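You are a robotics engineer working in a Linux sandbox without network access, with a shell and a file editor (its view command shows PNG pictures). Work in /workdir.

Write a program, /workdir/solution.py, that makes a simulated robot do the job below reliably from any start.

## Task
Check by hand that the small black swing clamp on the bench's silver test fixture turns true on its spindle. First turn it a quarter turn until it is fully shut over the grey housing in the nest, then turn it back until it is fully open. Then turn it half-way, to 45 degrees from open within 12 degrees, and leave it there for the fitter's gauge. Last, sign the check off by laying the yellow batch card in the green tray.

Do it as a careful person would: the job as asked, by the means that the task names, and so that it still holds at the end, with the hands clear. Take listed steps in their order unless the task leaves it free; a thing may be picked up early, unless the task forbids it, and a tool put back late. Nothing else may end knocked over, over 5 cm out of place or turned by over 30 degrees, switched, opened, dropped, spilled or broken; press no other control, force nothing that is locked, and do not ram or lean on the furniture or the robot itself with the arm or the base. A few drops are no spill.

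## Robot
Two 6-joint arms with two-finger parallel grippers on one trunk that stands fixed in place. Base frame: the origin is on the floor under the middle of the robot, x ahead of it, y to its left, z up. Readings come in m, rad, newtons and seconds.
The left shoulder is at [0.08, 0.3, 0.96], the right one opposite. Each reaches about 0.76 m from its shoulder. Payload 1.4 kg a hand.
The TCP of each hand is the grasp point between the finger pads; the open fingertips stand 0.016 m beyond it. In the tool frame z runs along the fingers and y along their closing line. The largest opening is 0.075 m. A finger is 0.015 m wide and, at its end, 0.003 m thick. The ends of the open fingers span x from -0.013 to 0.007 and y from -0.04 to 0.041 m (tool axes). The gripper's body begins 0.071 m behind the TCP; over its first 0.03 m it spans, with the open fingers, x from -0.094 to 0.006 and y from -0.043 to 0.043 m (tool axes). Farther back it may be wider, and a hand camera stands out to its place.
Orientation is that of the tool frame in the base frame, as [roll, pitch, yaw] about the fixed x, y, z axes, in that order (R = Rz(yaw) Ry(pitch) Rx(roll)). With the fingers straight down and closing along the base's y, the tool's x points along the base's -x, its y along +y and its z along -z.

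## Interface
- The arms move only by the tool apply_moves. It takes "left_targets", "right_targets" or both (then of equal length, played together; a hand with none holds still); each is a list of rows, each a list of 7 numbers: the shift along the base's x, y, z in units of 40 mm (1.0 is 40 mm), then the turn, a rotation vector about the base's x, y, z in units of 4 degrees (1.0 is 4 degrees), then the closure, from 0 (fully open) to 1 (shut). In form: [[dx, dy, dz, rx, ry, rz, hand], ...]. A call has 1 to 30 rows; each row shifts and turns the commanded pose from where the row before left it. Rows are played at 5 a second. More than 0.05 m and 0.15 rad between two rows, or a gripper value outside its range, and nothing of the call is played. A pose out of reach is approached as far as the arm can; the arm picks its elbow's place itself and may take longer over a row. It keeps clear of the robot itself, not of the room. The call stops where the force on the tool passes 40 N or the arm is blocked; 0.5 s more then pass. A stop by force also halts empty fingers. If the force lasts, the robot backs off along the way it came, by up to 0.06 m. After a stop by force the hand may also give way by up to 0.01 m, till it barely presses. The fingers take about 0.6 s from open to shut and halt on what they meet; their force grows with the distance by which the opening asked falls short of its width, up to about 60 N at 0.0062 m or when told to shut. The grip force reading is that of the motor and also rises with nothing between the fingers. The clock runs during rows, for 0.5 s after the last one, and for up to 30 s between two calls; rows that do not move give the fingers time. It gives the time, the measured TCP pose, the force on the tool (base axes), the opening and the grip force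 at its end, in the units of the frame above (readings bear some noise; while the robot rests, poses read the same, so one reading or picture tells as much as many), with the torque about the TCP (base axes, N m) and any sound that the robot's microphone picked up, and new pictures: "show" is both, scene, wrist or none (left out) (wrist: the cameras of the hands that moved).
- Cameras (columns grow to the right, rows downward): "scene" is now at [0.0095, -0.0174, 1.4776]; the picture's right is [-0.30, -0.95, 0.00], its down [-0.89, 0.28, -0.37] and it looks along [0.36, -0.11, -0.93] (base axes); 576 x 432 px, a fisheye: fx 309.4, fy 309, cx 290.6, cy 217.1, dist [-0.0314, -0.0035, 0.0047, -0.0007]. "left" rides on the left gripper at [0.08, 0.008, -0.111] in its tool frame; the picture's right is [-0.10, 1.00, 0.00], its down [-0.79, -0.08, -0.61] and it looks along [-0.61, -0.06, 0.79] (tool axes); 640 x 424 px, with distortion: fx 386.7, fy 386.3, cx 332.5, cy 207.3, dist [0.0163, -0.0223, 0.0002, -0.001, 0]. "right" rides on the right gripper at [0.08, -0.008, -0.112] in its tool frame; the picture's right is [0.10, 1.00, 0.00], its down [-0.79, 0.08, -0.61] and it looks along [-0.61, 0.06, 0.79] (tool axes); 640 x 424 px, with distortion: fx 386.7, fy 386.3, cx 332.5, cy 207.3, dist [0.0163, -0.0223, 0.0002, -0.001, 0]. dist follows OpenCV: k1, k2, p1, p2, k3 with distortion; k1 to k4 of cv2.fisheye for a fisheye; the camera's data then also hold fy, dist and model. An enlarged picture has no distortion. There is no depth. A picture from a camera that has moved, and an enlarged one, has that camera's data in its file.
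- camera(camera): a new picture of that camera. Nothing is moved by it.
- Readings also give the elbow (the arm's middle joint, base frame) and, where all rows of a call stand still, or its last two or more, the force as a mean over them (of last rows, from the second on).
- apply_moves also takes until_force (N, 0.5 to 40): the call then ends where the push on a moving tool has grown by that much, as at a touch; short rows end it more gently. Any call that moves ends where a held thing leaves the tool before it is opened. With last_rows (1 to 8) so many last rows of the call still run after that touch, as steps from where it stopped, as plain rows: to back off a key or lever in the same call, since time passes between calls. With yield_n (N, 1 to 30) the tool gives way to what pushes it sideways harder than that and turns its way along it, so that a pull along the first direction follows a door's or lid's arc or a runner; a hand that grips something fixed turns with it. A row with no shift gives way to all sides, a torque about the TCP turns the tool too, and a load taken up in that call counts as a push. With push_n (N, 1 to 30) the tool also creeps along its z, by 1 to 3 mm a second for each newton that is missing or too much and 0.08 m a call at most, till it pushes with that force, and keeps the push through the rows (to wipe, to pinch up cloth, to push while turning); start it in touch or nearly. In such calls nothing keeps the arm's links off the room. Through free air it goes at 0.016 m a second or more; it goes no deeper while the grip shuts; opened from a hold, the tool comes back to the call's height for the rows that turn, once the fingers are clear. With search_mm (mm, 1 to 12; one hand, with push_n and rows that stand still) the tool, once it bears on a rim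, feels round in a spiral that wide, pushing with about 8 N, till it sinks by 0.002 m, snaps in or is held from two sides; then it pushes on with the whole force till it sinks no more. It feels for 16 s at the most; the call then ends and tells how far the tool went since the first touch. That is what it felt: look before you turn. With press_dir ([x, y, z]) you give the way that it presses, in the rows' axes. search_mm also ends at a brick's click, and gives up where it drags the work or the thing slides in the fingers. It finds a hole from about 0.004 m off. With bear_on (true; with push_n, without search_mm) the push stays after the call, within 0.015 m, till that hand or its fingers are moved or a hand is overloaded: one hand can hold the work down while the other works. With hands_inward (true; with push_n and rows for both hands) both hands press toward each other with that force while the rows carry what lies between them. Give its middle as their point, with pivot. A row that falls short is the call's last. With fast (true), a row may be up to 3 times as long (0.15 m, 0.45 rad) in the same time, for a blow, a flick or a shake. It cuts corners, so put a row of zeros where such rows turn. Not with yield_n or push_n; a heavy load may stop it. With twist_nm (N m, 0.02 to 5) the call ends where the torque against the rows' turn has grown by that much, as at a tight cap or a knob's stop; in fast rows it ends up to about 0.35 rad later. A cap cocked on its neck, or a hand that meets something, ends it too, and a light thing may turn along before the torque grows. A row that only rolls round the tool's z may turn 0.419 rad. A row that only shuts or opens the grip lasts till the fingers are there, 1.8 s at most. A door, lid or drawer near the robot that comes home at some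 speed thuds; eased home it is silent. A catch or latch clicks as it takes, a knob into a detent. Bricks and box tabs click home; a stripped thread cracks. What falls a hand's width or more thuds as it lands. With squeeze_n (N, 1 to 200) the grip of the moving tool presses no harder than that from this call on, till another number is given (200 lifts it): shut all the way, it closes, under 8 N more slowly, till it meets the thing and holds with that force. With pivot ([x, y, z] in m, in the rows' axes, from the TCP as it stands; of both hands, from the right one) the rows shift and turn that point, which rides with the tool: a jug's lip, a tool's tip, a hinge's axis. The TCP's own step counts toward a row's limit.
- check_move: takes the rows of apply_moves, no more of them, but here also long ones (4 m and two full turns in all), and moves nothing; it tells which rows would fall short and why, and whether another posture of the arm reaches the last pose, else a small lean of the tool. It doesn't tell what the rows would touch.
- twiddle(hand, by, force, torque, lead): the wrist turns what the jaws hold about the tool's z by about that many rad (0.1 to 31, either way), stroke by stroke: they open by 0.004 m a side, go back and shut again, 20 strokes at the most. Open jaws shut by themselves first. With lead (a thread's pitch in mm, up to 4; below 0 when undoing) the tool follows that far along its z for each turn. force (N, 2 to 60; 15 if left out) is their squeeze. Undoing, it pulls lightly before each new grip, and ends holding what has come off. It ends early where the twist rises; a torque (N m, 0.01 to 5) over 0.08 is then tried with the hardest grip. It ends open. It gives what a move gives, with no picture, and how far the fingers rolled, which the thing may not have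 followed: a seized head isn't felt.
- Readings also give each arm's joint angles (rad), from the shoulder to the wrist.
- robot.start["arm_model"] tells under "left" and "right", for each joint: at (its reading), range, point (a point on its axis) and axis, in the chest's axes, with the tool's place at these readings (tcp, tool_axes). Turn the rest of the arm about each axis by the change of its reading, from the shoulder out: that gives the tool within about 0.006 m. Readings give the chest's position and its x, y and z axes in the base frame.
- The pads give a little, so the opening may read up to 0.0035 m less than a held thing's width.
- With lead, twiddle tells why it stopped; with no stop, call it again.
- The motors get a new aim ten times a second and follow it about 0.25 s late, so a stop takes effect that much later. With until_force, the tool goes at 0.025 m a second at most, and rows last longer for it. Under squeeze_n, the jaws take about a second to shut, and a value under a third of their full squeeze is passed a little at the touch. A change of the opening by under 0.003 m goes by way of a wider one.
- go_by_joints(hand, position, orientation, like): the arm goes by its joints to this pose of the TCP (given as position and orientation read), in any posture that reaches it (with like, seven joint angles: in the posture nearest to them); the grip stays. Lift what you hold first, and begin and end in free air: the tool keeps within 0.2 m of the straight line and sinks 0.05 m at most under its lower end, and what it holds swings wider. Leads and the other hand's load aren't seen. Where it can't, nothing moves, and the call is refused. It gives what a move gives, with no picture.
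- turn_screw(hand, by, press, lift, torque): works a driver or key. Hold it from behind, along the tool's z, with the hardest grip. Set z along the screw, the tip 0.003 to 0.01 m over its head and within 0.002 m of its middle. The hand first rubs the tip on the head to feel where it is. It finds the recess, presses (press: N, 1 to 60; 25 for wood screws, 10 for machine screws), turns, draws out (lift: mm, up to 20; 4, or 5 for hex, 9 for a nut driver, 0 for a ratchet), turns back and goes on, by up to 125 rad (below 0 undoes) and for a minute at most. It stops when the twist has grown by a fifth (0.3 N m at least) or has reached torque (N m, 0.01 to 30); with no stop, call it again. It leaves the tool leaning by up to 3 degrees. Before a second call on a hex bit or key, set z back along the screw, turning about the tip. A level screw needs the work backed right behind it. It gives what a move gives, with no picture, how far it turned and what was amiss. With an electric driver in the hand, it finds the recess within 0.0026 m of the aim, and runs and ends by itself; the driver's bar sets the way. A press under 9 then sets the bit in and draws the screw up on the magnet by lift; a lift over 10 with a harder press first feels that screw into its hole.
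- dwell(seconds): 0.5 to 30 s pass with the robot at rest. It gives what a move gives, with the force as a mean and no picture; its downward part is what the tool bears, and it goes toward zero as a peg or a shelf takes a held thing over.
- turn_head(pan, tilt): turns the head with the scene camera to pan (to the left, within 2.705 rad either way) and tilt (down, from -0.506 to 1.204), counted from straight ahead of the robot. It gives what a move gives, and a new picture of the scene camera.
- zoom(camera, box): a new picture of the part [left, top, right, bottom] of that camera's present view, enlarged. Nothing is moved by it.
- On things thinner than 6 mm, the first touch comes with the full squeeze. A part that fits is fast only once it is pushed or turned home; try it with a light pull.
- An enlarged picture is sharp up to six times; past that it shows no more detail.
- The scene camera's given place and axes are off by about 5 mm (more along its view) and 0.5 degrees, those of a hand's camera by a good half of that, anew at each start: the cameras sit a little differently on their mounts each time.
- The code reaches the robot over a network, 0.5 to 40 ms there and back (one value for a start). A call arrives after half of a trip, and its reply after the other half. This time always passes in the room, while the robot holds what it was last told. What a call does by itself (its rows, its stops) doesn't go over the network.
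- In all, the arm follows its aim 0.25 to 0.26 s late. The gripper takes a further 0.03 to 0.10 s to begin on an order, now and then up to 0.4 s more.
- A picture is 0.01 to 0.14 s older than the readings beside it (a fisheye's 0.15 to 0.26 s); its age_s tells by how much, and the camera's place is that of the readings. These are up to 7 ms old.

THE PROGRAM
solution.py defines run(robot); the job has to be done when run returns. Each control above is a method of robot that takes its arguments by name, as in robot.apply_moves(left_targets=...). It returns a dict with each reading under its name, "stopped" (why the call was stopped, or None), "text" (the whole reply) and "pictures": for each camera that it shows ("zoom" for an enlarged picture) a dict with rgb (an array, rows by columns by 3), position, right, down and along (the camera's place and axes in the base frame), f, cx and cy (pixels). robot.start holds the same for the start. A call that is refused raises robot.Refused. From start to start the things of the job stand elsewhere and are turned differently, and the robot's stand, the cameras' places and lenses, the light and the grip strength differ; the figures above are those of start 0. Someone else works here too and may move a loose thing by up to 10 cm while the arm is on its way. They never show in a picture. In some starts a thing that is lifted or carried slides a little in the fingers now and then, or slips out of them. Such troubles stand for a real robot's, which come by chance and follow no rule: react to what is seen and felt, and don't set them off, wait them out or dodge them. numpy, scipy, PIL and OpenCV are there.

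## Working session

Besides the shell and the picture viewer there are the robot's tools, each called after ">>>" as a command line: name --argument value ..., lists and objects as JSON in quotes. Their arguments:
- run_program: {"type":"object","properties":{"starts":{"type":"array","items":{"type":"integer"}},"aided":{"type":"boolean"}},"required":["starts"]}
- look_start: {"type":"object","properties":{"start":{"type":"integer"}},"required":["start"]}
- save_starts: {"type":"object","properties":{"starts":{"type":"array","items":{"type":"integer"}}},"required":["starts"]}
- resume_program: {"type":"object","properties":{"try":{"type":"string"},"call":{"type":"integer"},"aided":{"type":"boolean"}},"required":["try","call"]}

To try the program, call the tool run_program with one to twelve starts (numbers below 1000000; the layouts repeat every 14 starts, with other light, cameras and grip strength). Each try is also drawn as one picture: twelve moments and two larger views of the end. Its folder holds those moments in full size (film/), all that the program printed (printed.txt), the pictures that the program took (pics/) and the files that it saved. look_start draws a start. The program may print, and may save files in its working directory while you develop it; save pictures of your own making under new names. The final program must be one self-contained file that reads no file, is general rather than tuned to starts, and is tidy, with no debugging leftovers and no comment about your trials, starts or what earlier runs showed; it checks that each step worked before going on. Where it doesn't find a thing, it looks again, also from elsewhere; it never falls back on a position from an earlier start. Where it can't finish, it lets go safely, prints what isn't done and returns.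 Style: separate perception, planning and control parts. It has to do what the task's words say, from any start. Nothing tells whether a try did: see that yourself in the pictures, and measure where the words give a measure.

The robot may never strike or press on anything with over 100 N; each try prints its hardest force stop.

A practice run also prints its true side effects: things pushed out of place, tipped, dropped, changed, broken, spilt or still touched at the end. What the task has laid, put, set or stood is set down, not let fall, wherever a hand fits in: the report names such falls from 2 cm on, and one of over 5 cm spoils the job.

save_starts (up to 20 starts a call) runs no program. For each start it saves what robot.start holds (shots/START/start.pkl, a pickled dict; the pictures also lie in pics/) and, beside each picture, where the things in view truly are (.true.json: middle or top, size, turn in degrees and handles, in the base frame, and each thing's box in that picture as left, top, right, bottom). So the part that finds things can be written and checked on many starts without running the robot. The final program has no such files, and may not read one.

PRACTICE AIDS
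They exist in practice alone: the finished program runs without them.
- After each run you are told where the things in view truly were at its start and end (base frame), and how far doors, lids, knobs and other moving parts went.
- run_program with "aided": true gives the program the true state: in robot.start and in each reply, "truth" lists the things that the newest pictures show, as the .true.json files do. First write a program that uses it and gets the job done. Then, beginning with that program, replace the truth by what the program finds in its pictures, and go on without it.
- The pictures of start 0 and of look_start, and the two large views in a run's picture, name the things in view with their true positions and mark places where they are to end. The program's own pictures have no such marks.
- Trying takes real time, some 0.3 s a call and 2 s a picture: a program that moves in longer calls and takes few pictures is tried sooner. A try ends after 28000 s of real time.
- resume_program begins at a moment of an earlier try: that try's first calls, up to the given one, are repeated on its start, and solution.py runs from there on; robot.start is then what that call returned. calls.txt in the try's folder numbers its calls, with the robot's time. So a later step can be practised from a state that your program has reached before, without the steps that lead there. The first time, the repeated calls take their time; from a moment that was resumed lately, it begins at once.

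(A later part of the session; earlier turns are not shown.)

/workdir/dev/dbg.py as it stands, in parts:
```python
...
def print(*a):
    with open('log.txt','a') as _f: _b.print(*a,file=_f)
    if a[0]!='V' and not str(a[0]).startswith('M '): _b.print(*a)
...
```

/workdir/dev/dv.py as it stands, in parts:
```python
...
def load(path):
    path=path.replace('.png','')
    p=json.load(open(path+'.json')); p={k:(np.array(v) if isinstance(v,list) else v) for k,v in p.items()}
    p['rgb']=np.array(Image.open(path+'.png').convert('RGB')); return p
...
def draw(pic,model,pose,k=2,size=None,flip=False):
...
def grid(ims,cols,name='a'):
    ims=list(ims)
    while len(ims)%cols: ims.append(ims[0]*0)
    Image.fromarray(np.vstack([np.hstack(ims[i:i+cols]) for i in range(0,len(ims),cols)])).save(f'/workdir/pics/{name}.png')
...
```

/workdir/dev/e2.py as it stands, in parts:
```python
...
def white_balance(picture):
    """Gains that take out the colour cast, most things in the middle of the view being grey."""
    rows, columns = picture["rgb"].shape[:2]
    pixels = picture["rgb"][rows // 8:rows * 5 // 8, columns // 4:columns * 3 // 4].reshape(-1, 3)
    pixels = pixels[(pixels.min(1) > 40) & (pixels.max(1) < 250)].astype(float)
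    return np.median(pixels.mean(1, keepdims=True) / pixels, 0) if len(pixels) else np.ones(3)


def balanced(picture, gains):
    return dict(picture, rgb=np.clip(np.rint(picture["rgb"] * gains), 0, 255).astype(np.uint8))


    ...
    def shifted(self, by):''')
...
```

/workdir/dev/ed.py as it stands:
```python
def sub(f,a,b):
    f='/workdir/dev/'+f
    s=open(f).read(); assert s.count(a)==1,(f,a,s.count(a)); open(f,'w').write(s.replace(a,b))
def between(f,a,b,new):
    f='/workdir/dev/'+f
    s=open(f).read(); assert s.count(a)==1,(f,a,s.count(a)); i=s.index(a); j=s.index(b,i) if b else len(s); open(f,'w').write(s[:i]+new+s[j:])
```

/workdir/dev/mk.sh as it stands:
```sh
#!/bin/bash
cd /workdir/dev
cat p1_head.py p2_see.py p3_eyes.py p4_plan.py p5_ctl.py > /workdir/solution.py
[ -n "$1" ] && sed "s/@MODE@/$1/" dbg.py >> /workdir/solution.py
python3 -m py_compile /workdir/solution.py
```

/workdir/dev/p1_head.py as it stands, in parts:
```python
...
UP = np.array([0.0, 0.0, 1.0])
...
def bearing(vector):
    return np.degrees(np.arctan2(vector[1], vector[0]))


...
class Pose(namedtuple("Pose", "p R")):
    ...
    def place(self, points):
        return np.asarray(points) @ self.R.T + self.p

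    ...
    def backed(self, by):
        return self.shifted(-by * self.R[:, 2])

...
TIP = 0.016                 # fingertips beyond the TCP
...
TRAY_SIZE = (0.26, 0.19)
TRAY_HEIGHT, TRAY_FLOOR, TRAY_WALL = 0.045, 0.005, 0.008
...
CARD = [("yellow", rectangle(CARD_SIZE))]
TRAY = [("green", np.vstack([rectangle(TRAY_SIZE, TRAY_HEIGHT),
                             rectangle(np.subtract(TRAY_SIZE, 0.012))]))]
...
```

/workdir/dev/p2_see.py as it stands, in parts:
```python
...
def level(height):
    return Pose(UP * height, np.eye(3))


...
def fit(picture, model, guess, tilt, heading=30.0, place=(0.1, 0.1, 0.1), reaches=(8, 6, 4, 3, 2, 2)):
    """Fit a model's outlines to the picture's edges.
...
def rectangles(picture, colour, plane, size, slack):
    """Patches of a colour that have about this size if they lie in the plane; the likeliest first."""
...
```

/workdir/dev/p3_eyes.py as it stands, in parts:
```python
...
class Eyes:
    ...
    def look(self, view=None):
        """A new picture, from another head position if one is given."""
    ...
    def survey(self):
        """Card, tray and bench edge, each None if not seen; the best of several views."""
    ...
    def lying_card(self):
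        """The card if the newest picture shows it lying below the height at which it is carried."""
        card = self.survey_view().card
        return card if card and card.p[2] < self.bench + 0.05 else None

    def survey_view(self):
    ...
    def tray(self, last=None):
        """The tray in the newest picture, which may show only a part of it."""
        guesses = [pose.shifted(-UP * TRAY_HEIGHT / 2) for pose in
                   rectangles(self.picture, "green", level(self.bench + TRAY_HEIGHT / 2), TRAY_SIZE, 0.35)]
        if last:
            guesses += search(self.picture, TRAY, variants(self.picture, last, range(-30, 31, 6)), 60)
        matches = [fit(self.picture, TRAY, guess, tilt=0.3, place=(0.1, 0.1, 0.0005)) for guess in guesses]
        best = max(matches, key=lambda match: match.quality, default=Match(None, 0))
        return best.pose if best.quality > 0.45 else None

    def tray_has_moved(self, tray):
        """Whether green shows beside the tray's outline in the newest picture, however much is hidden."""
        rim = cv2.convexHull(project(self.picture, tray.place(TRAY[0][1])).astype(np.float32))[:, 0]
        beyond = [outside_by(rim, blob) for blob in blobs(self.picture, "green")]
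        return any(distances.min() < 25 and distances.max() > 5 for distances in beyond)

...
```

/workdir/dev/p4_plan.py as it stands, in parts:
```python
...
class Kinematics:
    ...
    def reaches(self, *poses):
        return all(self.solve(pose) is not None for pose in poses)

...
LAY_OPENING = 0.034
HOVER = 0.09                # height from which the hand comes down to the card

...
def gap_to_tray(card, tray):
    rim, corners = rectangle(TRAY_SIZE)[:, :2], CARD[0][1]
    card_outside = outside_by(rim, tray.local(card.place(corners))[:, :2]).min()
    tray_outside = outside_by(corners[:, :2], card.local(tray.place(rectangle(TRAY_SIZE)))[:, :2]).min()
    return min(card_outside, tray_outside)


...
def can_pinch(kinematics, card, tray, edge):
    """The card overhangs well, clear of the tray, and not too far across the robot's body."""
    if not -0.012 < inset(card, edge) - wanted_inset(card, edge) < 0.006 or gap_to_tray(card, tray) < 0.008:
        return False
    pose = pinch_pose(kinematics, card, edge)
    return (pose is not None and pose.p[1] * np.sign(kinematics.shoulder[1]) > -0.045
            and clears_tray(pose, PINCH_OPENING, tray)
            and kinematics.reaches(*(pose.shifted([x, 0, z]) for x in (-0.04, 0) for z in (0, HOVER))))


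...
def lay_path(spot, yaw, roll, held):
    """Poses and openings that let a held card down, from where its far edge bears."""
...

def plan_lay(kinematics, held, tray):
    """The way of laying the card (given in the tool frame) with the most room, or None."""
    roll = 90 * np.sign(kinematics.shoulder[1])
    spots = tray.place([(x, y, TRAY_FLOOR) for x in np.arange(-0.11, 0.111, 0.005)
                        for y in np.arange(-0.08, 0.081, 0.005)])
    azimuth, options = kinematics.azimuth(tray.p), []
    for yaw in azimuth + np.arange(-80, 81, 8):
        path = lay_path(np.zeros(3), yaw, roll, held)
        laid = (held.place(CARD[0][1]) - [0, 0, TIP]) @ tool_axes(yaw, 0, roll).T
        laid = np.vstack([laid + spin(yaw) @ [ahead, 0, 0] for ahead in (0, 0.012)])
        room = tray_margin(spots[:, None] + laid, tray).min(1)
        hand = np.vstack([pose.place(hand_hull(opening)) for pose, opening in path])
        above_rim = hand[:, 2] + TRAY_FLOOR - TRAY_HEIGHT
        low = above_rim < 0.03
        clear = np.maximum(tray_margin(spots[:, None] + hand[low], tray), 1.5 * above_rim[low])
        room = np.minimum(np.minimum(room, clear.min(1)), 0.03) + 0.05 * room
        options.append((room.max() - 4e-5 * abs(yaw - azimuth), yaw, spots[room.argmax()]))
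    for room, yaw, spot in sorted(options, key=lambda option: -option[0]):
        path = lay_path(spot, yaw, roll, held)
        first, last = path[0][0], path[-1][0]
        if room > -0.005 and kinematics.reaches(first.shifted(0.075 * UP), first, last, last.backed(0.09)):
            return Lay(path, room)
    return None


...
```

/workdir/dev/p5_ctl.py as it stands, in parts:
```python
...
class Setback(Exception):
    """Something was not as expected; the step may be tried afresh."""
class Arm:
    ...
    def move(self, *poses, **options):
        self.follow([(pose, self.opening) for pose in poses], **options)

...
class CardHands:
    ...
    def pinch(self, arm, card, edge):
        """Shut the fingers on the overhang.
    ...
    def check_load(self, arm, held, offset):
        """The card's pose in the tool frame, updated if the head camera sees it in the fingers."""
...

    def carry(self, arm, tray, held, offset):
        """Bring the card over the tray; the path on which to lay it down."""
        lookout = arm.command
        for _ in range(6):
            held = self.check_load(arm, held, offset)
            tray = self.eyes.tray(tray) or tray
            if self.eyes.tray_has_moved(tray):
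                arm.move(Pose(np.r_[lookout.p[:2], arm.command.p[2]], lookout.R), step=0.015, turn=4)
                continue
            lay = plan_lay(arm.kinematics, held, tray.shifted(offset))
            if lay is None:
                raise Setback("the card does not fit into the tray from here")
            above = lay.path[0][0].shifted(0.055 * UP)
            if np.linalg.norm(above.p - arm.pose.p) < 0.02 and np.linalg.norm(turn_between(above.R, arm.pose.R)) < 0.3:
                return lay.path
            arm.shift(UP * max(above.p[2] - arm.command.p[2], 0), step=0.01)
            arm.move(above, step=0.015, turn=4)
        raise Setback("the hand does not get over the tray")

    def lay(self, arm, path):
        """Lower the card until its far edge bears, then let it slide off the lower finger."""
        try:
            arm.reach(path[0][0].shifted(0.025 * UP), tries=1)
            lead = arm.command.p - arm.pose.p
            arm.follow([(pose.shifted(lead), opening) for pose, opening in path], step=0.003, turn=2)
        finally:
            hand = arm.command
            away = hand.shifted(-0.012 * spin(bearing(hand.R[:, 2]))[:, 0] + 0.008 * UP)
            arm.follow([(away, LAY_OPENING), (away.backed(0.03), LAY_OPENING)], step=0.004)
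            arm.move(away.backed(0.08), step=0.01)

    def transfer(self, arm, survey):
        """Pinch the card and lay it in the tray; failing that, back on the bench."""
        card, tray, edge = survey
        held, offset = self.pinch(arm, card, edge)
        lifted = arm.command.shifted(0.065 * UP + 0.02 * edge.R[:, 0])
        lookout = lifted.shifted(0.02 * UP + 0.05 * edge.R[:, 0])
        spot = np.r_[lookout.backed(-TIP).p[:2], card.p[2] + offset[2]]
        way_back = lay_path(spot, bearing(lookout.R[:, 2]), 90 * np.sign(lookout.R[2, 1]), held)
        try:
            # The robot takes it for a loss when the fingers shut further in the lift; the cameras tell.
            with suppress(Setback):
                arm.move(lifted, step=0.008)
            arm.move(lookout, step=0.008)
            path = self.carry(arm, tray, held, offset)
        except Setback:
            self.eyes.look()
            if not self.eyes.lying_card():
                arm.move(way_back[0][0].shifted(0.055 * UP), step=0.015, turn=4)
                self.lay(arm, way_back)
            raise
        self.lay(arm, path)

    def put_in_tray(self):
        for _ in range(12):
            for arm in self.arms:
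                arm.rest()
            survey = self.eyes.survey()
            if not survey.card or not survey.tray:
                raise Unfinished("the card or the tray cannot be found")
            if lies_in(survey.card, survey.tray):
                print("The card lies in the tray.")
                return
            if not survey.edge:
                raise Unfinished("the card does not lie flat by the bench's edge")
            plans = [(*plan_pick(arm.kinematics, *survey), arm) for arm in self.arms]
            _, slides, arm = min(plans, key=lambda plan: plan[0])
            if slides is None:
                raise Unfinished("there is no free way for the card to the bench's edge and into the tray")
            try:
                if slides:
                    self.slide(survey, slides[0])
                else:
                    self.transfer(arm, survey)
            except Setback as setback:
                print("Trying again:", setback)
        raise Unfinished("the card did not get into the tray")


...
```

View /workdir/runs/026_start21/film.png

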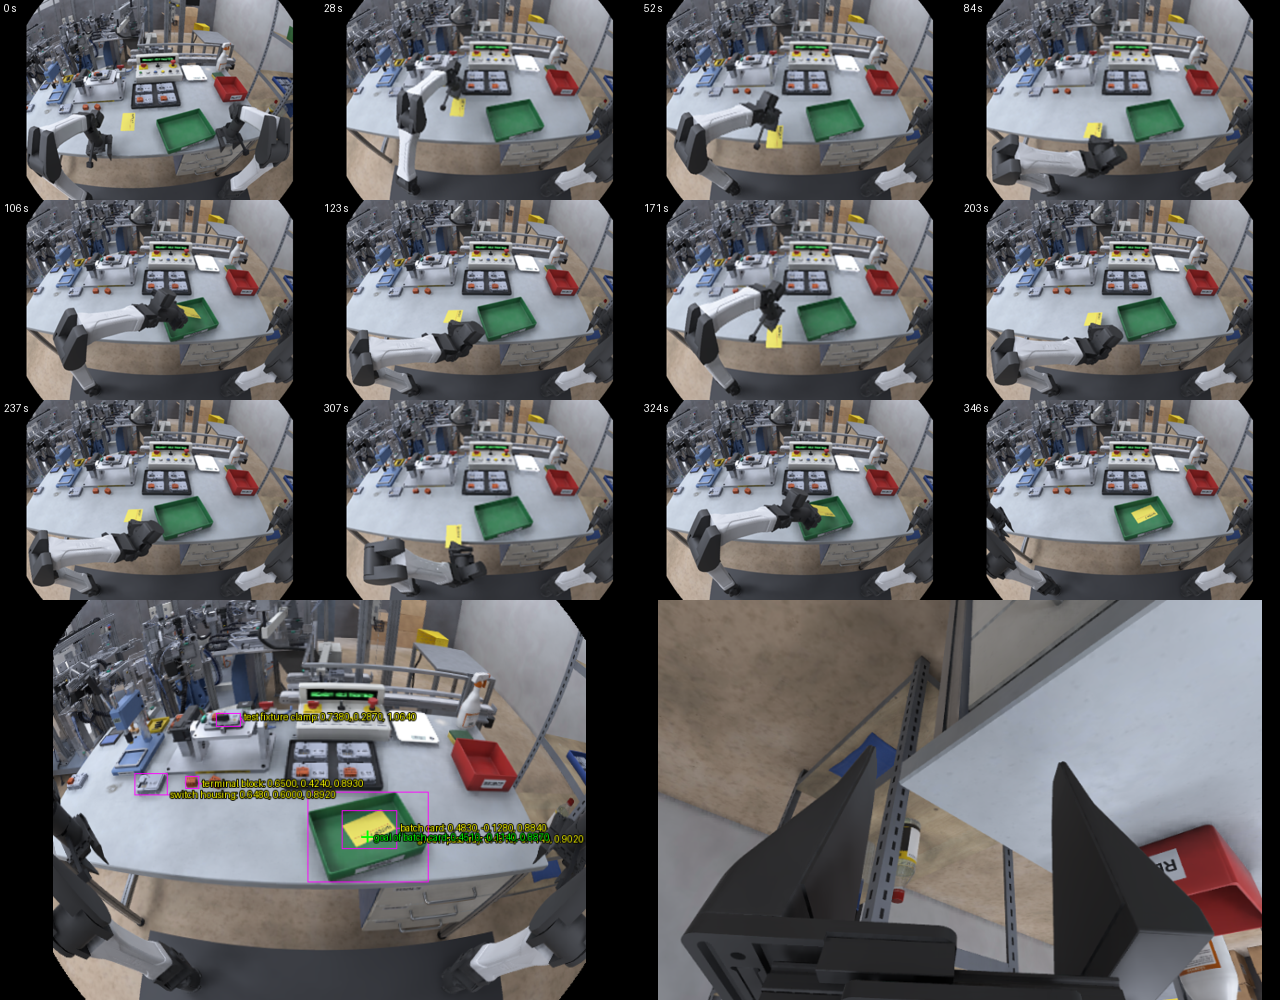

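```bash
cd /workdir; grep -v "^M.*\(slide\|drag\|press\)" runs/026_start25/log.txt | grep -v card_near | cut -c1-200 | sed -n '14,90p'; grep -h "sees_held_card" runs/026_*/log.txt | cut -c1-24 | sort | uniq -c
```

```text
M 48 l travel<rest [0.235, 0.507, 1.045] yaw50 e [1, 0, -4] F [2, 1, -1] Tz 0.04 w 0.0 el1.59     card [0.389, 0.006, 0.88] 135.0 0
V tray (0.453 -0.309 0.885 h109.7 t0.1) q [0.98] cpu0.1
V survey [(0.393 0.012 0.884 h134.6 t0.2) (0.453 -0.309 0.885 h109.7 t0.1) (0.325 0.013 0.884 h-0.8 t0.0)] q [0.98] cpu0.5
V plan_lay [None [-0.023, 0.06] 131.301] q [] cpu1.1
V plan_pick [inf None] q [] cpu1.2
V plan_lay [[[0.414, -0.291, 0.954] -25.285 0.025] [0.012, 0.062] -139.301] q [] cpu0.9
V plan_pick [-0.015 [[-0.034, 0.0, 0.0]]] q [] cpu0.9
V find [(0.391 0.006 0.882 h132.1 t1.0) [3.9, -0.4, -4.4] 0.662] q [0.94, 0.79] cpu0.3
V find [(0.391 0.005 0.882 h132.0 t0.9) [3.9, -0.4, -4.4] 0.662] q [0.91, 0.84] cpu0.3
M 74 l rest [0.35, 0.008, 1.007] yaw-39 e [1, 1, 3] F [-3, 3, -2] Tz -0.07 w 0.0 el1.13     card [0.356, 0.006, 0.88] 134.0 0
M 81 l travel<rest [0.235, 0.508, 1.049] yaw50 e [1, 1, 0] F [3, 3, 3] Tz 0.06 w 0.0 el1.58     card [0.356, 0.006, 0.88] 134.0 0
V tray (0.453 -0.309 0.885 h109.8 t0.1) q [0.98] cpu0.1
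V survey [(0.361 0.011 0.884 h134.3 t0.2) (0.453 -0.309 0.885 h109.8 t0.1) (0.325 0.011 0.884 h0.0 t0.0)] q [0.98] cpu0.4
V plan_lay [None [-0.024, 0.061] 130.275] q [] cpu1.0
V plan_pick [inf None] q [] cpu1.0
V plan_lay [[[0.414, -0.291, 0.954] -25.281 0.025] [0.013, 0.064] -138.275] q [] cpu0.9
V plan_pick [-0.100 []] q [] cpu0.9
M 88 r travel<pinch [0.402, -0.292, 1.0] yaw-53 e [134, -320, 19] F [2, -1, 3] Tz 0.02 w 0.05 el1.62     card [0.356, 0.006, 0.88] 134.0 0
M 92 r travel<pinch [0.268, 0.027, 0.982] yaw-4 e [0, -1, 2] F [-1, 2, 0] Tz 0.03 w 0.05 el1.67     card [0.356, 0.006, 0.88] 134.0 0
M 93 r pinch<transfer [0.268, 0.03, 0.955] yaw-4 e [0, 1, 4] F [0, 0, 2] Tz -0.02 w 0.05 el1.73     card [0.356, 0.006, 0.88] 134.0 0
V find [(0.355 0.007 0.874 h132.6 t3.6) [0.5, -1.9, -0.2] 0.674] q [0.67, 0.96, 0.56] cpu0.3
M 96 r reach<pinch [0.263, 0.024, 0.88] yaw-4 e [0, 2, 3] F [1, 0, 2] Tz 0.0 w 0.05 el1.85     card [0.356, 0.006, 0.88] 134.0 0
V hand_near (0.269 0.031 0.890 h-94.0 t64.5) q [0.33] cpu0.1
V miss [-0.  2. -0.]
M 98 r reach<pinch [0.282, 0.022, 0.875] yaw-4 e [-2, 1, -2] F [-1, 2, -1] Tz -0.03 w 0.05 el1.90     card [0.356, 0.006, 0.88] 134.0 0
M 99 r reach<pinch [0.284, 0.019, 0.878] yaw-5 e [-1, -2, -6] F [-1, 1, -3] Tz 0.02 w 0.05 el1.90     card [0.356, 0.006, 0.88] 134.0 0
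V hand_near (0.288 0.027 0.888 h-94.2 t65.4) q [0.43] cpu0.1
V miss [-2.  2. -0.]
M 100 r reach<pinch [0.297, 0.022, 0.884] yaw-4 e [0, 0, -3] F [-1, 4, -2] Tz -0.01 w 0.05 el1.91     card [0.356, 0.006, 0.88] 134.0 0
M 101 r reach<pinch [0.296, 0.02, 0.881] yaw-4 e [0, -1, -3] F [0, 1, -2] Tz 0.0 w 0.05 el1.92     card [0.356, 0.006, 0.88] 134.0 0
M 105 r set_jaws<pinch [0.301, 0.02, 0.904] yaw-5 e [4, -1, 21] F [0, 1, 3] Tz 0.13 w 0.0012 el1.91     card [0.359, 0.005, 0.895] 133.0 13
M 108 r transfer [0.315, 0.019, 0.942] yaw-4 e [-2, -2, -7] F [-1, 1, -2] Tz -0.04 w 0.0 el1.84     card [0.37, 0.005, 0.92] 132.0 24
M 110 r transfer [0.364, 0.018, 0.962] yaw-4 e [-3, -3, -6] F [-2, -1, -1] Tz -0.04 w 0.0 el1.79     card [0.418, 0.004, 0.94] 132.0 24
V sees_held_card True q [] cpu0.0
V held_card (0.421 0.008 0.946 h131.7 t24.2) q [0.91, 0.91] cpu0.2
V tray (0.453 -0.309 0.885 h109.7 t0.1) q [0.8, 0.8] cpu0.2
V tray_has_moved False q [] cpu0.0
V plan_lay [[[0.417, -0.296, 0.944] -26.415 0.025] [0.013, 0.061] -137.896] q [] cpu0.8
M 112 r carry<transfer [0.365, 0.019, 0.992] yaw-4 e [-2, -2, -7] F [-1, 0, -2] Tz -0.06 w 0.0 el1.72     card [0.419, 0.006, 0.97] 132.0 24
M 118 r carry<transfer [0.417, -0.296, 0.998] yaw-27 e [0, 1, -1] F [2, 2, 2] Tz -0.08 w 0.0 el2.36     card [0.459, -0.328, 0.973] 108.0 28
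V sees_held_card True q [] cpu0.0
V held_card (0.462 -0.331 0.978 h113.5 t30.5) q [0.75, 0.73] cpu0.2
V tray (0.452 -0.309 0.885 h109.3 t0.3) q [0.65] cpu0.1
V tray_has_moved False q [] cpu0.0
V plan_lay [[[0.407, -0.267, 0.944] -34.481 0.024] [0.02, 0.064] -144.441] q [] cpu0.7
M 119 r carry<transfer [0.417, -0.296, 0.998] yaw-27 e [0, 1, -1] F [2, 2, 1] Tz -0.03 w 0.0 el2.36     card [0.459, -0.328, 0.973] 108.0 28
M 121 r carry<transfer [0.406, -0.267, 0.997] yaw-34 e [0, -1, -2] F [-2, -3, 0] Tz 0.05 w 0.0 el2.21     card [0.444, -0.307, 0.973] 101.0 28
V sees_held_card True q [] cpu0.0
V held_card (0.443 -0.299 0.980 h-78.8 t27.8) q [0.69, 0.7] cpu0.3
V tray (0.452 -0.308 0.885 h109.7 t0.3) q [0.2, 0.46] cpu0.2
V tray_has_moved False q [] cpu0.0
V plan_lay [[[0.42, -0.294, 0.943] -26.365 0.025] [0.014, 0.057] 41.906] q [] cpu0.8
M 123 r carry<transfer [0.406, -0.267, 0.997] yaw-34 e [0, -1, -2] F [-2, -3, -1] Tz 0.07 w 0.0 el2.21     card [0.444, -0.307, 0.973] 101.0 28
M 124 r carry<transfer [0.42, -0.294, 0.996] yaw-27 e [0, 1, -2] F [4, 3, 1] Tz -0.05 w 0.0 el2.34     card [0.462, -0.326, 0.971] 108.0 28
V sees_held_card True q [] cpu0.0
V held_card (0.466 -0.331 0.975 h-65.8 t31.3) q [0.74, 0.75] cpu0.3
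V tray (0.452 -0.309 0.885 h109.5 t0.4) q [0.64] cpu0.1
V tray_has_moved False q [] cpu0.0
V plan_lay [[[0.406, -0.267, 0.945] -34.505 0.024] [0.021, 0.067] 34.632] q [] cpu0.9
M 126 r carry<transfer [0.42, -0.294, 0.997] yaw-27 e [0, 1, -3] F [2, 2, -1] Tz -0.07 w 0.0 el2.34     card [0.462, -0.326, 0.972] 108.0 28
M 128 r carry<transfer [0.405, -0.267, 0.998] yaw-34 e [-1, 0, -1] F [-1, -2, 1] Tz 0.08 w 0.0 el2.22     card [0.443, -0.307, 0.976] 101.0 27
V sees_held_card True q [] cpu0.0
V held_card (0.445 -0.300 0.980 h-79.1 t26.7) q [0.73, 0.72] cpu0.3
V tray (0.452 -0.308 0.885 h109.7 t0.4) q [0.21, 0.48] cpu0.2
V tray_has_moved False q [] cpu0.0
V plan_lay [[[0.415, -0.296, 0.943] -26.395 0.025] [0.014, 0.06] 42.421] q [] cpu0.8
M 130 r carry<transfer [0.405, -0.267, 0.999] yaw-34 e [-1, 0, -1] F [-1, -2, 0] Tz 0.04 w 0.0 el2.21     card [0.444, -0.307, 0.976] 101.0 27
M 131 r carry<transfer [0.416, -0.295, 0.996] yaw-27 e [1, 1, -2] F [4, 4, 0] Tz -0.06 w 0.0 el2.35     card [0.458, -0.328, 0.971] 108.0 28
V sees_held_card True q [] cpu0.0
V held_card (0.460 -0.332 0.976 h-65.9 t31.7) q [0.76, 0.73] cpu0.2
V tray (0.452 -0.309 0.885 h109.5 t0.5) q [0.63] cpu0.1
V tray_has_moved False q [] cpu0.0
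V plan_lay [[[0.406, -0.267, 0.944] -34.502 0.024] [0.022, 0.064] 34.472] q [] cpu0.7
M 133 r carry<transfer [0.416, -0.295, 0.997] yaw-27 e [1, 1, -1] F [3, 2, 0] Tz -0.04 w 0.0 el2.35     card [0.458, -0.328, 0.972] 108.0 28
M 134 r carry<transfer [0.406, -0.267, 0.998] yaw-34 e [0, 0, -1] F [0, -2, -1] Tz 0.11 w 0.0 el2.21     card [0.444, -0.307, 0.974] 101.0 27
V tray None q [0.29] cpu0.1
Trying again: the hand does not get over the tray
     40 V sees_held_card True q 
```

```bash
cd /workdir; cat dev/dv.py; ls runs/026_start21/pics | head -20; ls runs/026_start21/pics | grep scene | grep png | tr '\n' ' '
```

```text
import pickle,json,glob,sys
from PIL import Image
for f in ('p1_head','p2_see','p3_eyes','p4_plan','p5_ctl'): exec(open('/workdir/dev/'+f+'.py').read())
def load(path):
    path=path.replace('.png','')
    p=json.load(open(path+'.json')); p={k:(np.array(v) if isinstance(v,list) else v) for k,v in p.items()}
    p['rgb']=np.array(Image.open(path+'.png').convert('RGB')); return p
def start(i): return pickle.load(open(f'/workdir/shots/{i}/start.pkl','rb'))
def truth(i): return {t['name']:t for c in('left','right','scene') for t in json.load(open(f'/workdir/shots/{i}/pics/000_{c}.true.json'))['things']}
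def draw(pic,model,pose,k=2,size=None,flip=False):
    im=cv2.resize((255*(pic['rgb']/255.)**.75).astype(np.uint8),None,fx=k,fy=k,interpolation=cv2.INTER_CUBIC)
    o=outline(pic,model,pose,3.)
    for q,s in zip(o.pixels,o.signs): cv2.circle(im,tuple(int(round((v+.5)*k-.5)) for v in q),1,[(0,255,255),(255,0,0),(255,0,255)][s],-1)
    if size:
        w,h=size;c=o.pixels.mean(0)*k if len(o.pixels) else (0,0)
        im=cv2.copyMakeBorder(im,h,h,w,w,cv2.BORDER_CONSTANT); u,v=int(c[0])+w,int(c[1])+h
        im=im[v-h//2:v+h//2,u-w//2:u+w//2]
    return im[::-1,::-1] if flip else im
def grid(ims,cols,name='a'):
    ims=list(ims)
    while len(ims)%cols: ims.append(ims[0]*0)
    Image.fromarray(np.vstack([np.hstack(ims[i:i+cols]) for i in range(0,len(ims),cols)])).save(f'/workdir/pics/{name}.png')
def tcp(s,side): return Pose(np.array(s[side+'_position']),Rotation.from_euler('xyz',s[side+'_orientation']).as_matrix())
000_left.json
000_left.png
000_right.json
000_right.png
000_scene.json
000_scene.png
006_scene.json
006_scene.png
008_scene.json
008_scene.png
009_zoom.json
009_zoom.png
010_scene.json
010_scene.png
011_zoom.json
011_zoom.png
014_left.json
014_left.png
016_left.json
016_left.png
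000_scene.png 006_scene.png 008_scene.png 010_scene.png 053_scene.png 074_scene.png 080_scene.png 084_scene.png 090_scene.png 094_scene.png 100_scene.png 103_scene.png 114_scene.png 143_scene.png 162_scene.png 167_scene.png 171_scene.png 176_scene.png 180_scene.png 185_scene.png 188_scene.png 198_scene.png 225_scene.png 243_scene.png 248_scene.png 257_scene.png 
```

```bash
cd /workdir/dev; cat > t17.py <<'E'
from dv import *
import glob
ims=[]
for f in ['010','053','074','080']:
    raw=load(f'/workdir/runs/026_start21/pics/{f}_scene'); pic=balanced(raw,white_balance(raw))
    bench=0.881
    g=[pose.shifted(-UP*TRAY_HEIGHT/2) for pose in rectangles(pic,'green',level(bench+TRAY_HEIGHT/2),TRAY_SIZE,0.35)]
    for p in g:
        m=fit(pic,TRAY,p,tilt=0.3,place=(0.1,0.1,0.0005))
        print(f,np.round(p.p,3),round(p.heading,1),'->',np.round(m.pose.p,3),round(m.quality,2))
        ims.append(draw(pic,TRAY,p,4,(640,520))); ims.append(draw(pic,TRAY,m.pose,4,(640,520)))
grid(ims[:4],2)
E
python3 t17.py
```

```text
010 [ 0.44  -0.176  0.881] 102.7 -> [ 0.433 -0.169  0.881] 0.83
053 [ 0.441 -0.176  0.881] 103.2 -> [ 0.433 -0.169  0.881] 0.82
074 [ 0.441 -0.176  0.881] 103.1 -> [ 0.444 -0.167  0.881] 0.62
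080 [ 0.44  -0.176  0.881] 103.3 -> [ 0.444 -0.167  0.881] 0.5
```

View /workdir/pics/a.png

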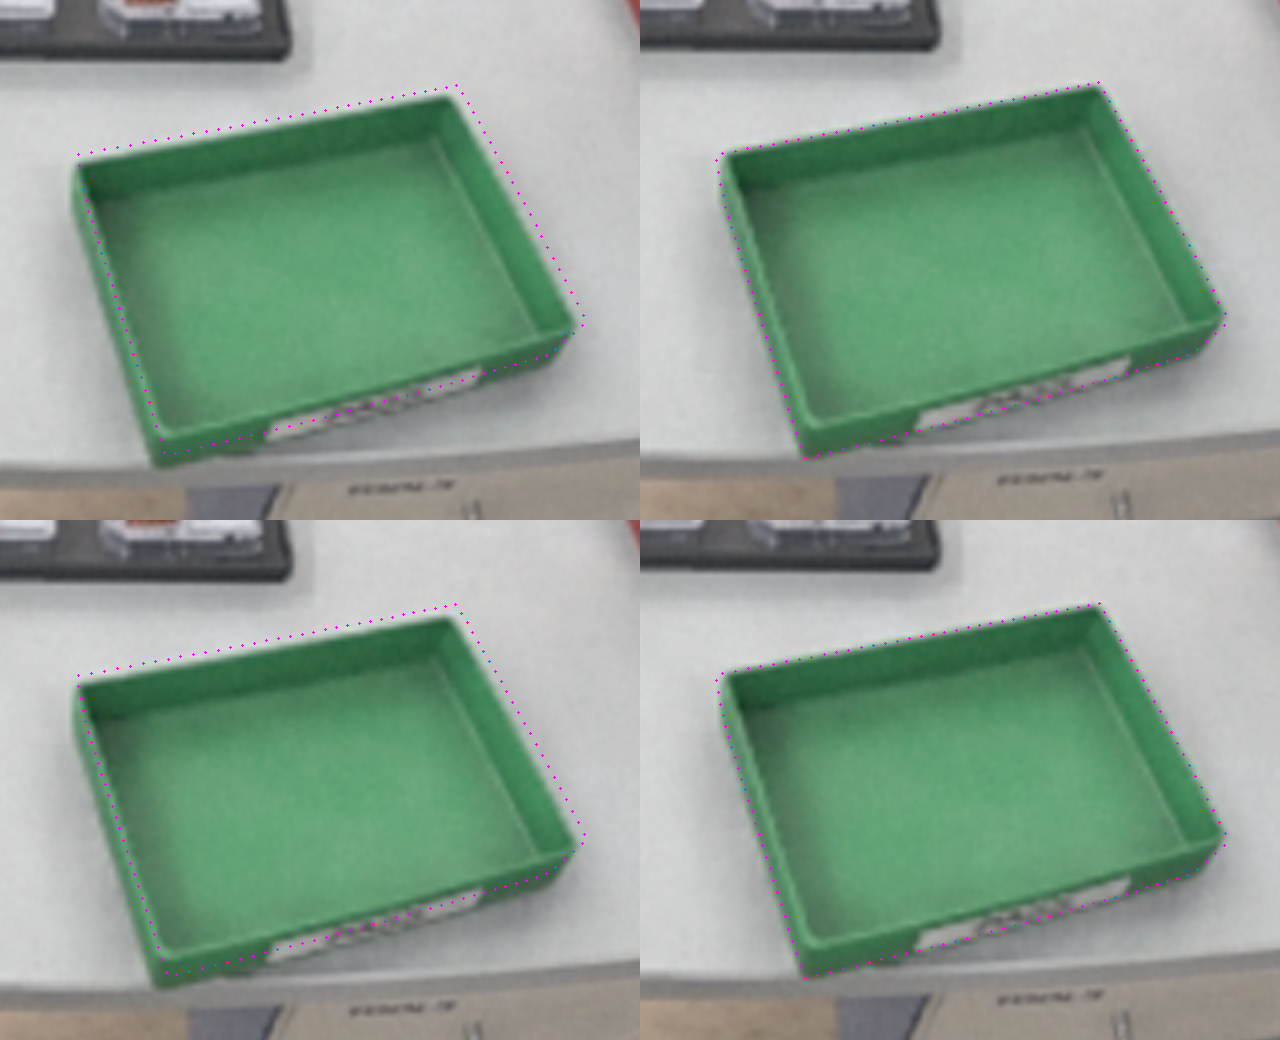

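```bash
cd /workdir/dev; cat > /tmp/e.py <<'E'
from ed import *
sub('p3_eyes.py','''        guesses = [pose.shifted(-UP * TRAY_HEIGHT / 2) for pose in
                   rectangles(self.picture, "green", level(self.bench + TRAY_HEIGHT / 2), TRAY_SIZE, 0.35)]
''','''        guesses = [pose.shifted(-UP * height) for height in TRAY_HEIGHT * np.array([0.6, 0.8, 1.0])
                   for pose in rectangles(self.picture, "green", level(self.bench + height), TRAY_SIZE, 0.35)]
''')
sub('p3_eyes.py','''        """The card if the newest picture shows it lying below the height at which it is carried."""
        card = self.survey_view().card
        return card if card and card.p[2] < self.bench + 0.05 else None
''','''        """The card if the newest picture shows it lying flat, as it never is in the fingers."""
        card = self.survey_view().card
        return card if card and card.tilt < 8 and card.p[2] < self.bench + 0.025 else None
''')
sub('p4_plan.py','''            and kinematics.reaches(*(pose.shifted([x, 0, z]) for x in (-0.04, 0) for z in (0, HOVER))))
''','''            and kinematics.reaches(*(pose.shifted([x, 0, z]) for x, z in
                                     ((-0.04, 0), (-0.04, HOVER), (0, 0), (0.02, 0.14), (0.07, 0.14)))))
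''')
sub('p4_plan.py','''def plan_lay(kinematics, held, tray):''','''def carried(hand, held, tray):
    """The hand at the height at which the held card passes over the tray's rim."""
    lowest = hand.place(held.place(CARD[0][1]))[:, 2].min()
    return hand.shifted(UP * (tray.p[2] + TRAY_HEIGHT + CARRY_ROOM - lowest))


def plan_put_back(hand, held, card, tray, edge):
    """The path that lays the card, which this hand has pinched, farther in on the bench."""
    shifts = [edge.R @ [inward, aside, 0] for inward in (0.06, 0.04, 0.02) for aside in (0, 0.03, -0.03)]
    shift = max(shifts, key=lambda shift: min(gap_to_tray(card.shifted(shift), tray), 0.025))
    spot = np.r_[hand.backed(-TIP).p[:2], card.p[2]] + shift
    return lay_path(spot, bearing(hand.R[:, 2]), 90 * np.sign(hand.R[2, 1]), held)


def plan_lay(kinematics, held, tray):''')
sub('p4_plan.py','''kinematics.reaches(first.shifted(0.075 * UP), first,''','''kinematics.reaches(carried(first, held, tray), first,''')
sub('p4_plan.py','''HOVER = 0.09 ''','''CARRY_ROOM = 0.05           # over the rim, since the hand may be lower than it reads
HOVER = 0.09 ''')
between('p5_ctl.py','    def carry(self, arm','    def lay(self, arm','''    def go_over(self, arm, tray, held):
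        """Hold the card over its place in the tray; the path on which to lay it down."""
        lay = plan_lay(arm.kinematics, held, tray)
        if lay is None:
            raise Setback("the card does not fit into the tray from here")
        arm.move(carried(lay.path[0][0], held, tray), step=0.015, turn=4)
        return lay.path

    def carry(self, arm, tray, held, offset):
        """Bring the card over the tray, from a place where the head camera sees both well."""
        lookout = arm.command
        for _ in range(3):
            held = self.check_load(arm, held, offset)
            tray = self.eyes.tray(tray) or tray
            path = self.go_over(arm, tray.shifted(offset), held)
            now = self.check_load(arm, held, offset)
            if not self.eyes.tray_has_moved(tray):
                has_slid = np.linalg.norm(now.p - held.p) > 0.018
                return self.go_over(arm, tray.shifted(offset), now) if has_slid else path
            arm.move(lookout, step=0.015, turn=4)
        raise Setback("the tray does not stay in its place")

''')
between('p5_ctl.py','    def transfer(self, arm','    def put_in_tray(self','''    def transfer(self, arm, survey):
        """Pinch the card and lay it in the tray; failing that, back on the bench."""
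        held, offset = self.pinch(arm, survey.card, survey.edge)
        card, tray, edge = (pose.shifted(offset) for pose in survey)
        hand, inward = arm.command, edge.R[:, 0]
        try:
            # The robot takes it for a loss when the fingers shut further in the lift; the cameras tell.
            with suppress(Setback):
                arm.move(hand.shifted(0.065 * UP + 0.015 * inward), step=0.008)
            arm.move(*(carried(hand.shifted(by * inward), held, tray) for by in (0.02, 0.07)), step=0.008)
            path = self.carry(arm, survey.tray, held, offset)
        except Setback:
            self.eyes.look()
            if not self.eyes.lying_card():
                way_back = plan_put_back(hand, held, card, tray, edge)
                arm.move(carried(way_back[0][0], held, tray), step=0.015, turn=4)
                self.lay(arm, way_back)
            raise
        self.lay(arm, path)

''')
E
python3 /tmp/e.py; cat ed.py; cat t11.py; python3 t11.py; ./mk.sh card
```

```text
def sub(f,a,b):
    f='/workdir/dev/'+f
    s=open(f).read(); assert s.count(a)==1,(f,a,s.count(a)); open(f,'w').write(s.replace(a,b))
def between(f,a,b,new):
    f='/workdir/dev/'+f
    s=open(f).read(); assert s.count(a)==1,(f,a,s.count(a)); i=s.index(a); j=s.index(b,i) if b else len(s); open(f,'w').write(s[:i]+new+s[j:])
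from dv import *
import time
for i in range(14):
    s=start(i); t=truth(i); K={k:Kinematics(s,k) for k in('left','right')}
    c=t['batch card']; tr=t['green pass tray']
    card=Pose(np.array(c['centre']),spin(c['yaw'])); tray=Pose(np.r_[tr['centre'][:2],.88],spin(tr['yaw'])); edge=Pose(np.array([.32,0,.88]),np.eye(3))
    t0=time.time(); r=[plan_pick(K[k],card,tray,edge) for k in K]
    print(i,card.p[:2],tray.p[:2],[(round(float(a),3),b and np.round(b,2)[:,:2].tolist()) for a,b in r],round(time.time()-t0,1))
0 [ 0.443 -0.013] [ 0.458 -0.253] [(inf, None), (0.045, [[-0.1, 0.0]])] 2.0
1 [0.435 0.176] [ 0.407 -0.141] [(0.075, [[-0.08, 0.0]]), (inf, None)] 1.0
2 [ 0.534 -0.011] [ 0.447 -0.331] [(inf, None), (0.15, [[-0.19, 0.0]])] 2.0
3 [ 0.418 -0.078] [ 0.478 -0.313] [(inf, None), (0.023, [[-0.08, 0.0]])] 1.9
4 [0.533 0.107] [ 0.461 -0.198] [(0.18, [[-0.18, 0.0]]), (0.232, [[-0.18, -0.1]])] 1.9
5 [0.452 0.101] [ 0.473 -0.199] [(0.105, [[-0.1, 0.0]]), (0.129, [[-0.1, -0.06]])] 1.9
6 [0.442 0.133] [ 0.426 -0.14 ] [(0.078, [[-0.11, 0.0]]), (inf, None)] 0.9
7 [0.531 0.128] [ 0.435 -0.174] [(0.124, [[-0.18, 0.0]]), (0.278, [[-0.18, -0.1]])] 1.9
8 [0.435 0.082] [ 0.437 -0.167] [(0.036, [[-0.08, 0.0]]), (inf, None)] 0.9
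9 [0.52  0.125] [ 0.418 -0.158] [(0.117, [[-0.16, 0.0]]), (inf, None)] 0.9
10 [0.478 0.003] [ 0.436 -0.34 ] [(inf, None), (0.136, [[-0.13, 0.0]])] 2.1
11 [0.479 0.008] [ 0.451 -0.319] [(inf, None), (0.074, [[-0.13, 0.0]])] 1.8
12 [0.4   0.052] [ 0.394 -0.25 ] [(0.055, [[-0.05, 0.0]]), (0.009, [[-0.05, 0.0]])] 1.9
13 [0.444 0.173] [ 0.402 -0.09 ] [(0.046, [[-0.09, 0.0]]), (inf, None)] 1.0Traceback (most recent call last):
  File "/tmp/e.py", line 1, in <module>
    from ed import *
ModuleNotFoundError: No module named 'ed'
```

```bash
cd /workdir/dev; PYTHONPATH=. python3 /tmp/e.py && python3 t11.py && ./mk.sh card
```

```text
0 [ 0.443 -0.013] [ 0.458 -0.253] [(inf, None), (0.045, [[-0.1, 0.0]])] 2.0
1 [0.435 0.176] [ 0.407 -0.141] [(0.075, [[-0.08, 0.0]]), (inf, None)] 0.9
2 [ 0.534 -0.011] [ 0.447 -0.331] [(inf, None), (0.15, [[-0.19, 0.0]])] 1.9
3 [ 0.418 -0.078] [ 0.478 -0.313] [(inf, None), (0.023, [[-0.08, 0.0]])] 2.1
4 [0.533 0.107] [ 0.461 -0.198] [(0.18, [[-0.18, 0.0]]), (0.232, [[-0.18, -0.1]])] 1.9
5 [0.452 0.101] [ 0.473 -0.199] [(0.105, [[-0.1, 0.0]]), (0.129, [[-0.1, -0.06]])] 2.0
6 [0.442 0.133] [ 0.426 -0.14 ] [(0.078, [[-0.11, 0.0]]), (inf, None)] 1.0
7 [0.531 0.128] [ 0.435 -0.174] [(0.124, [[-0.18, 0.0]]), (0.278, [[-0.18, -0.1]])] 1.8
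8 [0.435 0.082] [ 0.437 -0.167] [(0.036, [[-0.08, 0.0]]), (inf, None)] 0.8
9 [0.52  0.125] [ 0.418 -0.158] [(0.117, [[-0.16, 0.0]]), (inf, None)] 0.9
10 [0.478 0.003] [ 0.436 -0.34 ] [(inf, None), (0.136, [[-0.13, 0.0]])] 2.1
11 [0.479 0.008] [ 0.451 -0.319] [(inf, None), (0.074, [[-0.13, 0.0]])] 2.1
12 [0.4   0.052] [ 0.394 -0.25 ] [(0.055, [[-0.05, 0.0]]), (0.009, [[-0.05, 0.0]])] 1.9
13 [0.444 0.173] [ 0.402 -0.09 ] [(0.046, [[-0.09, 0.0]]), (inf, None)] 0.9
```

```bash
cd /workdir/dev; ./mk.sh all
```

```text
(no output)
```

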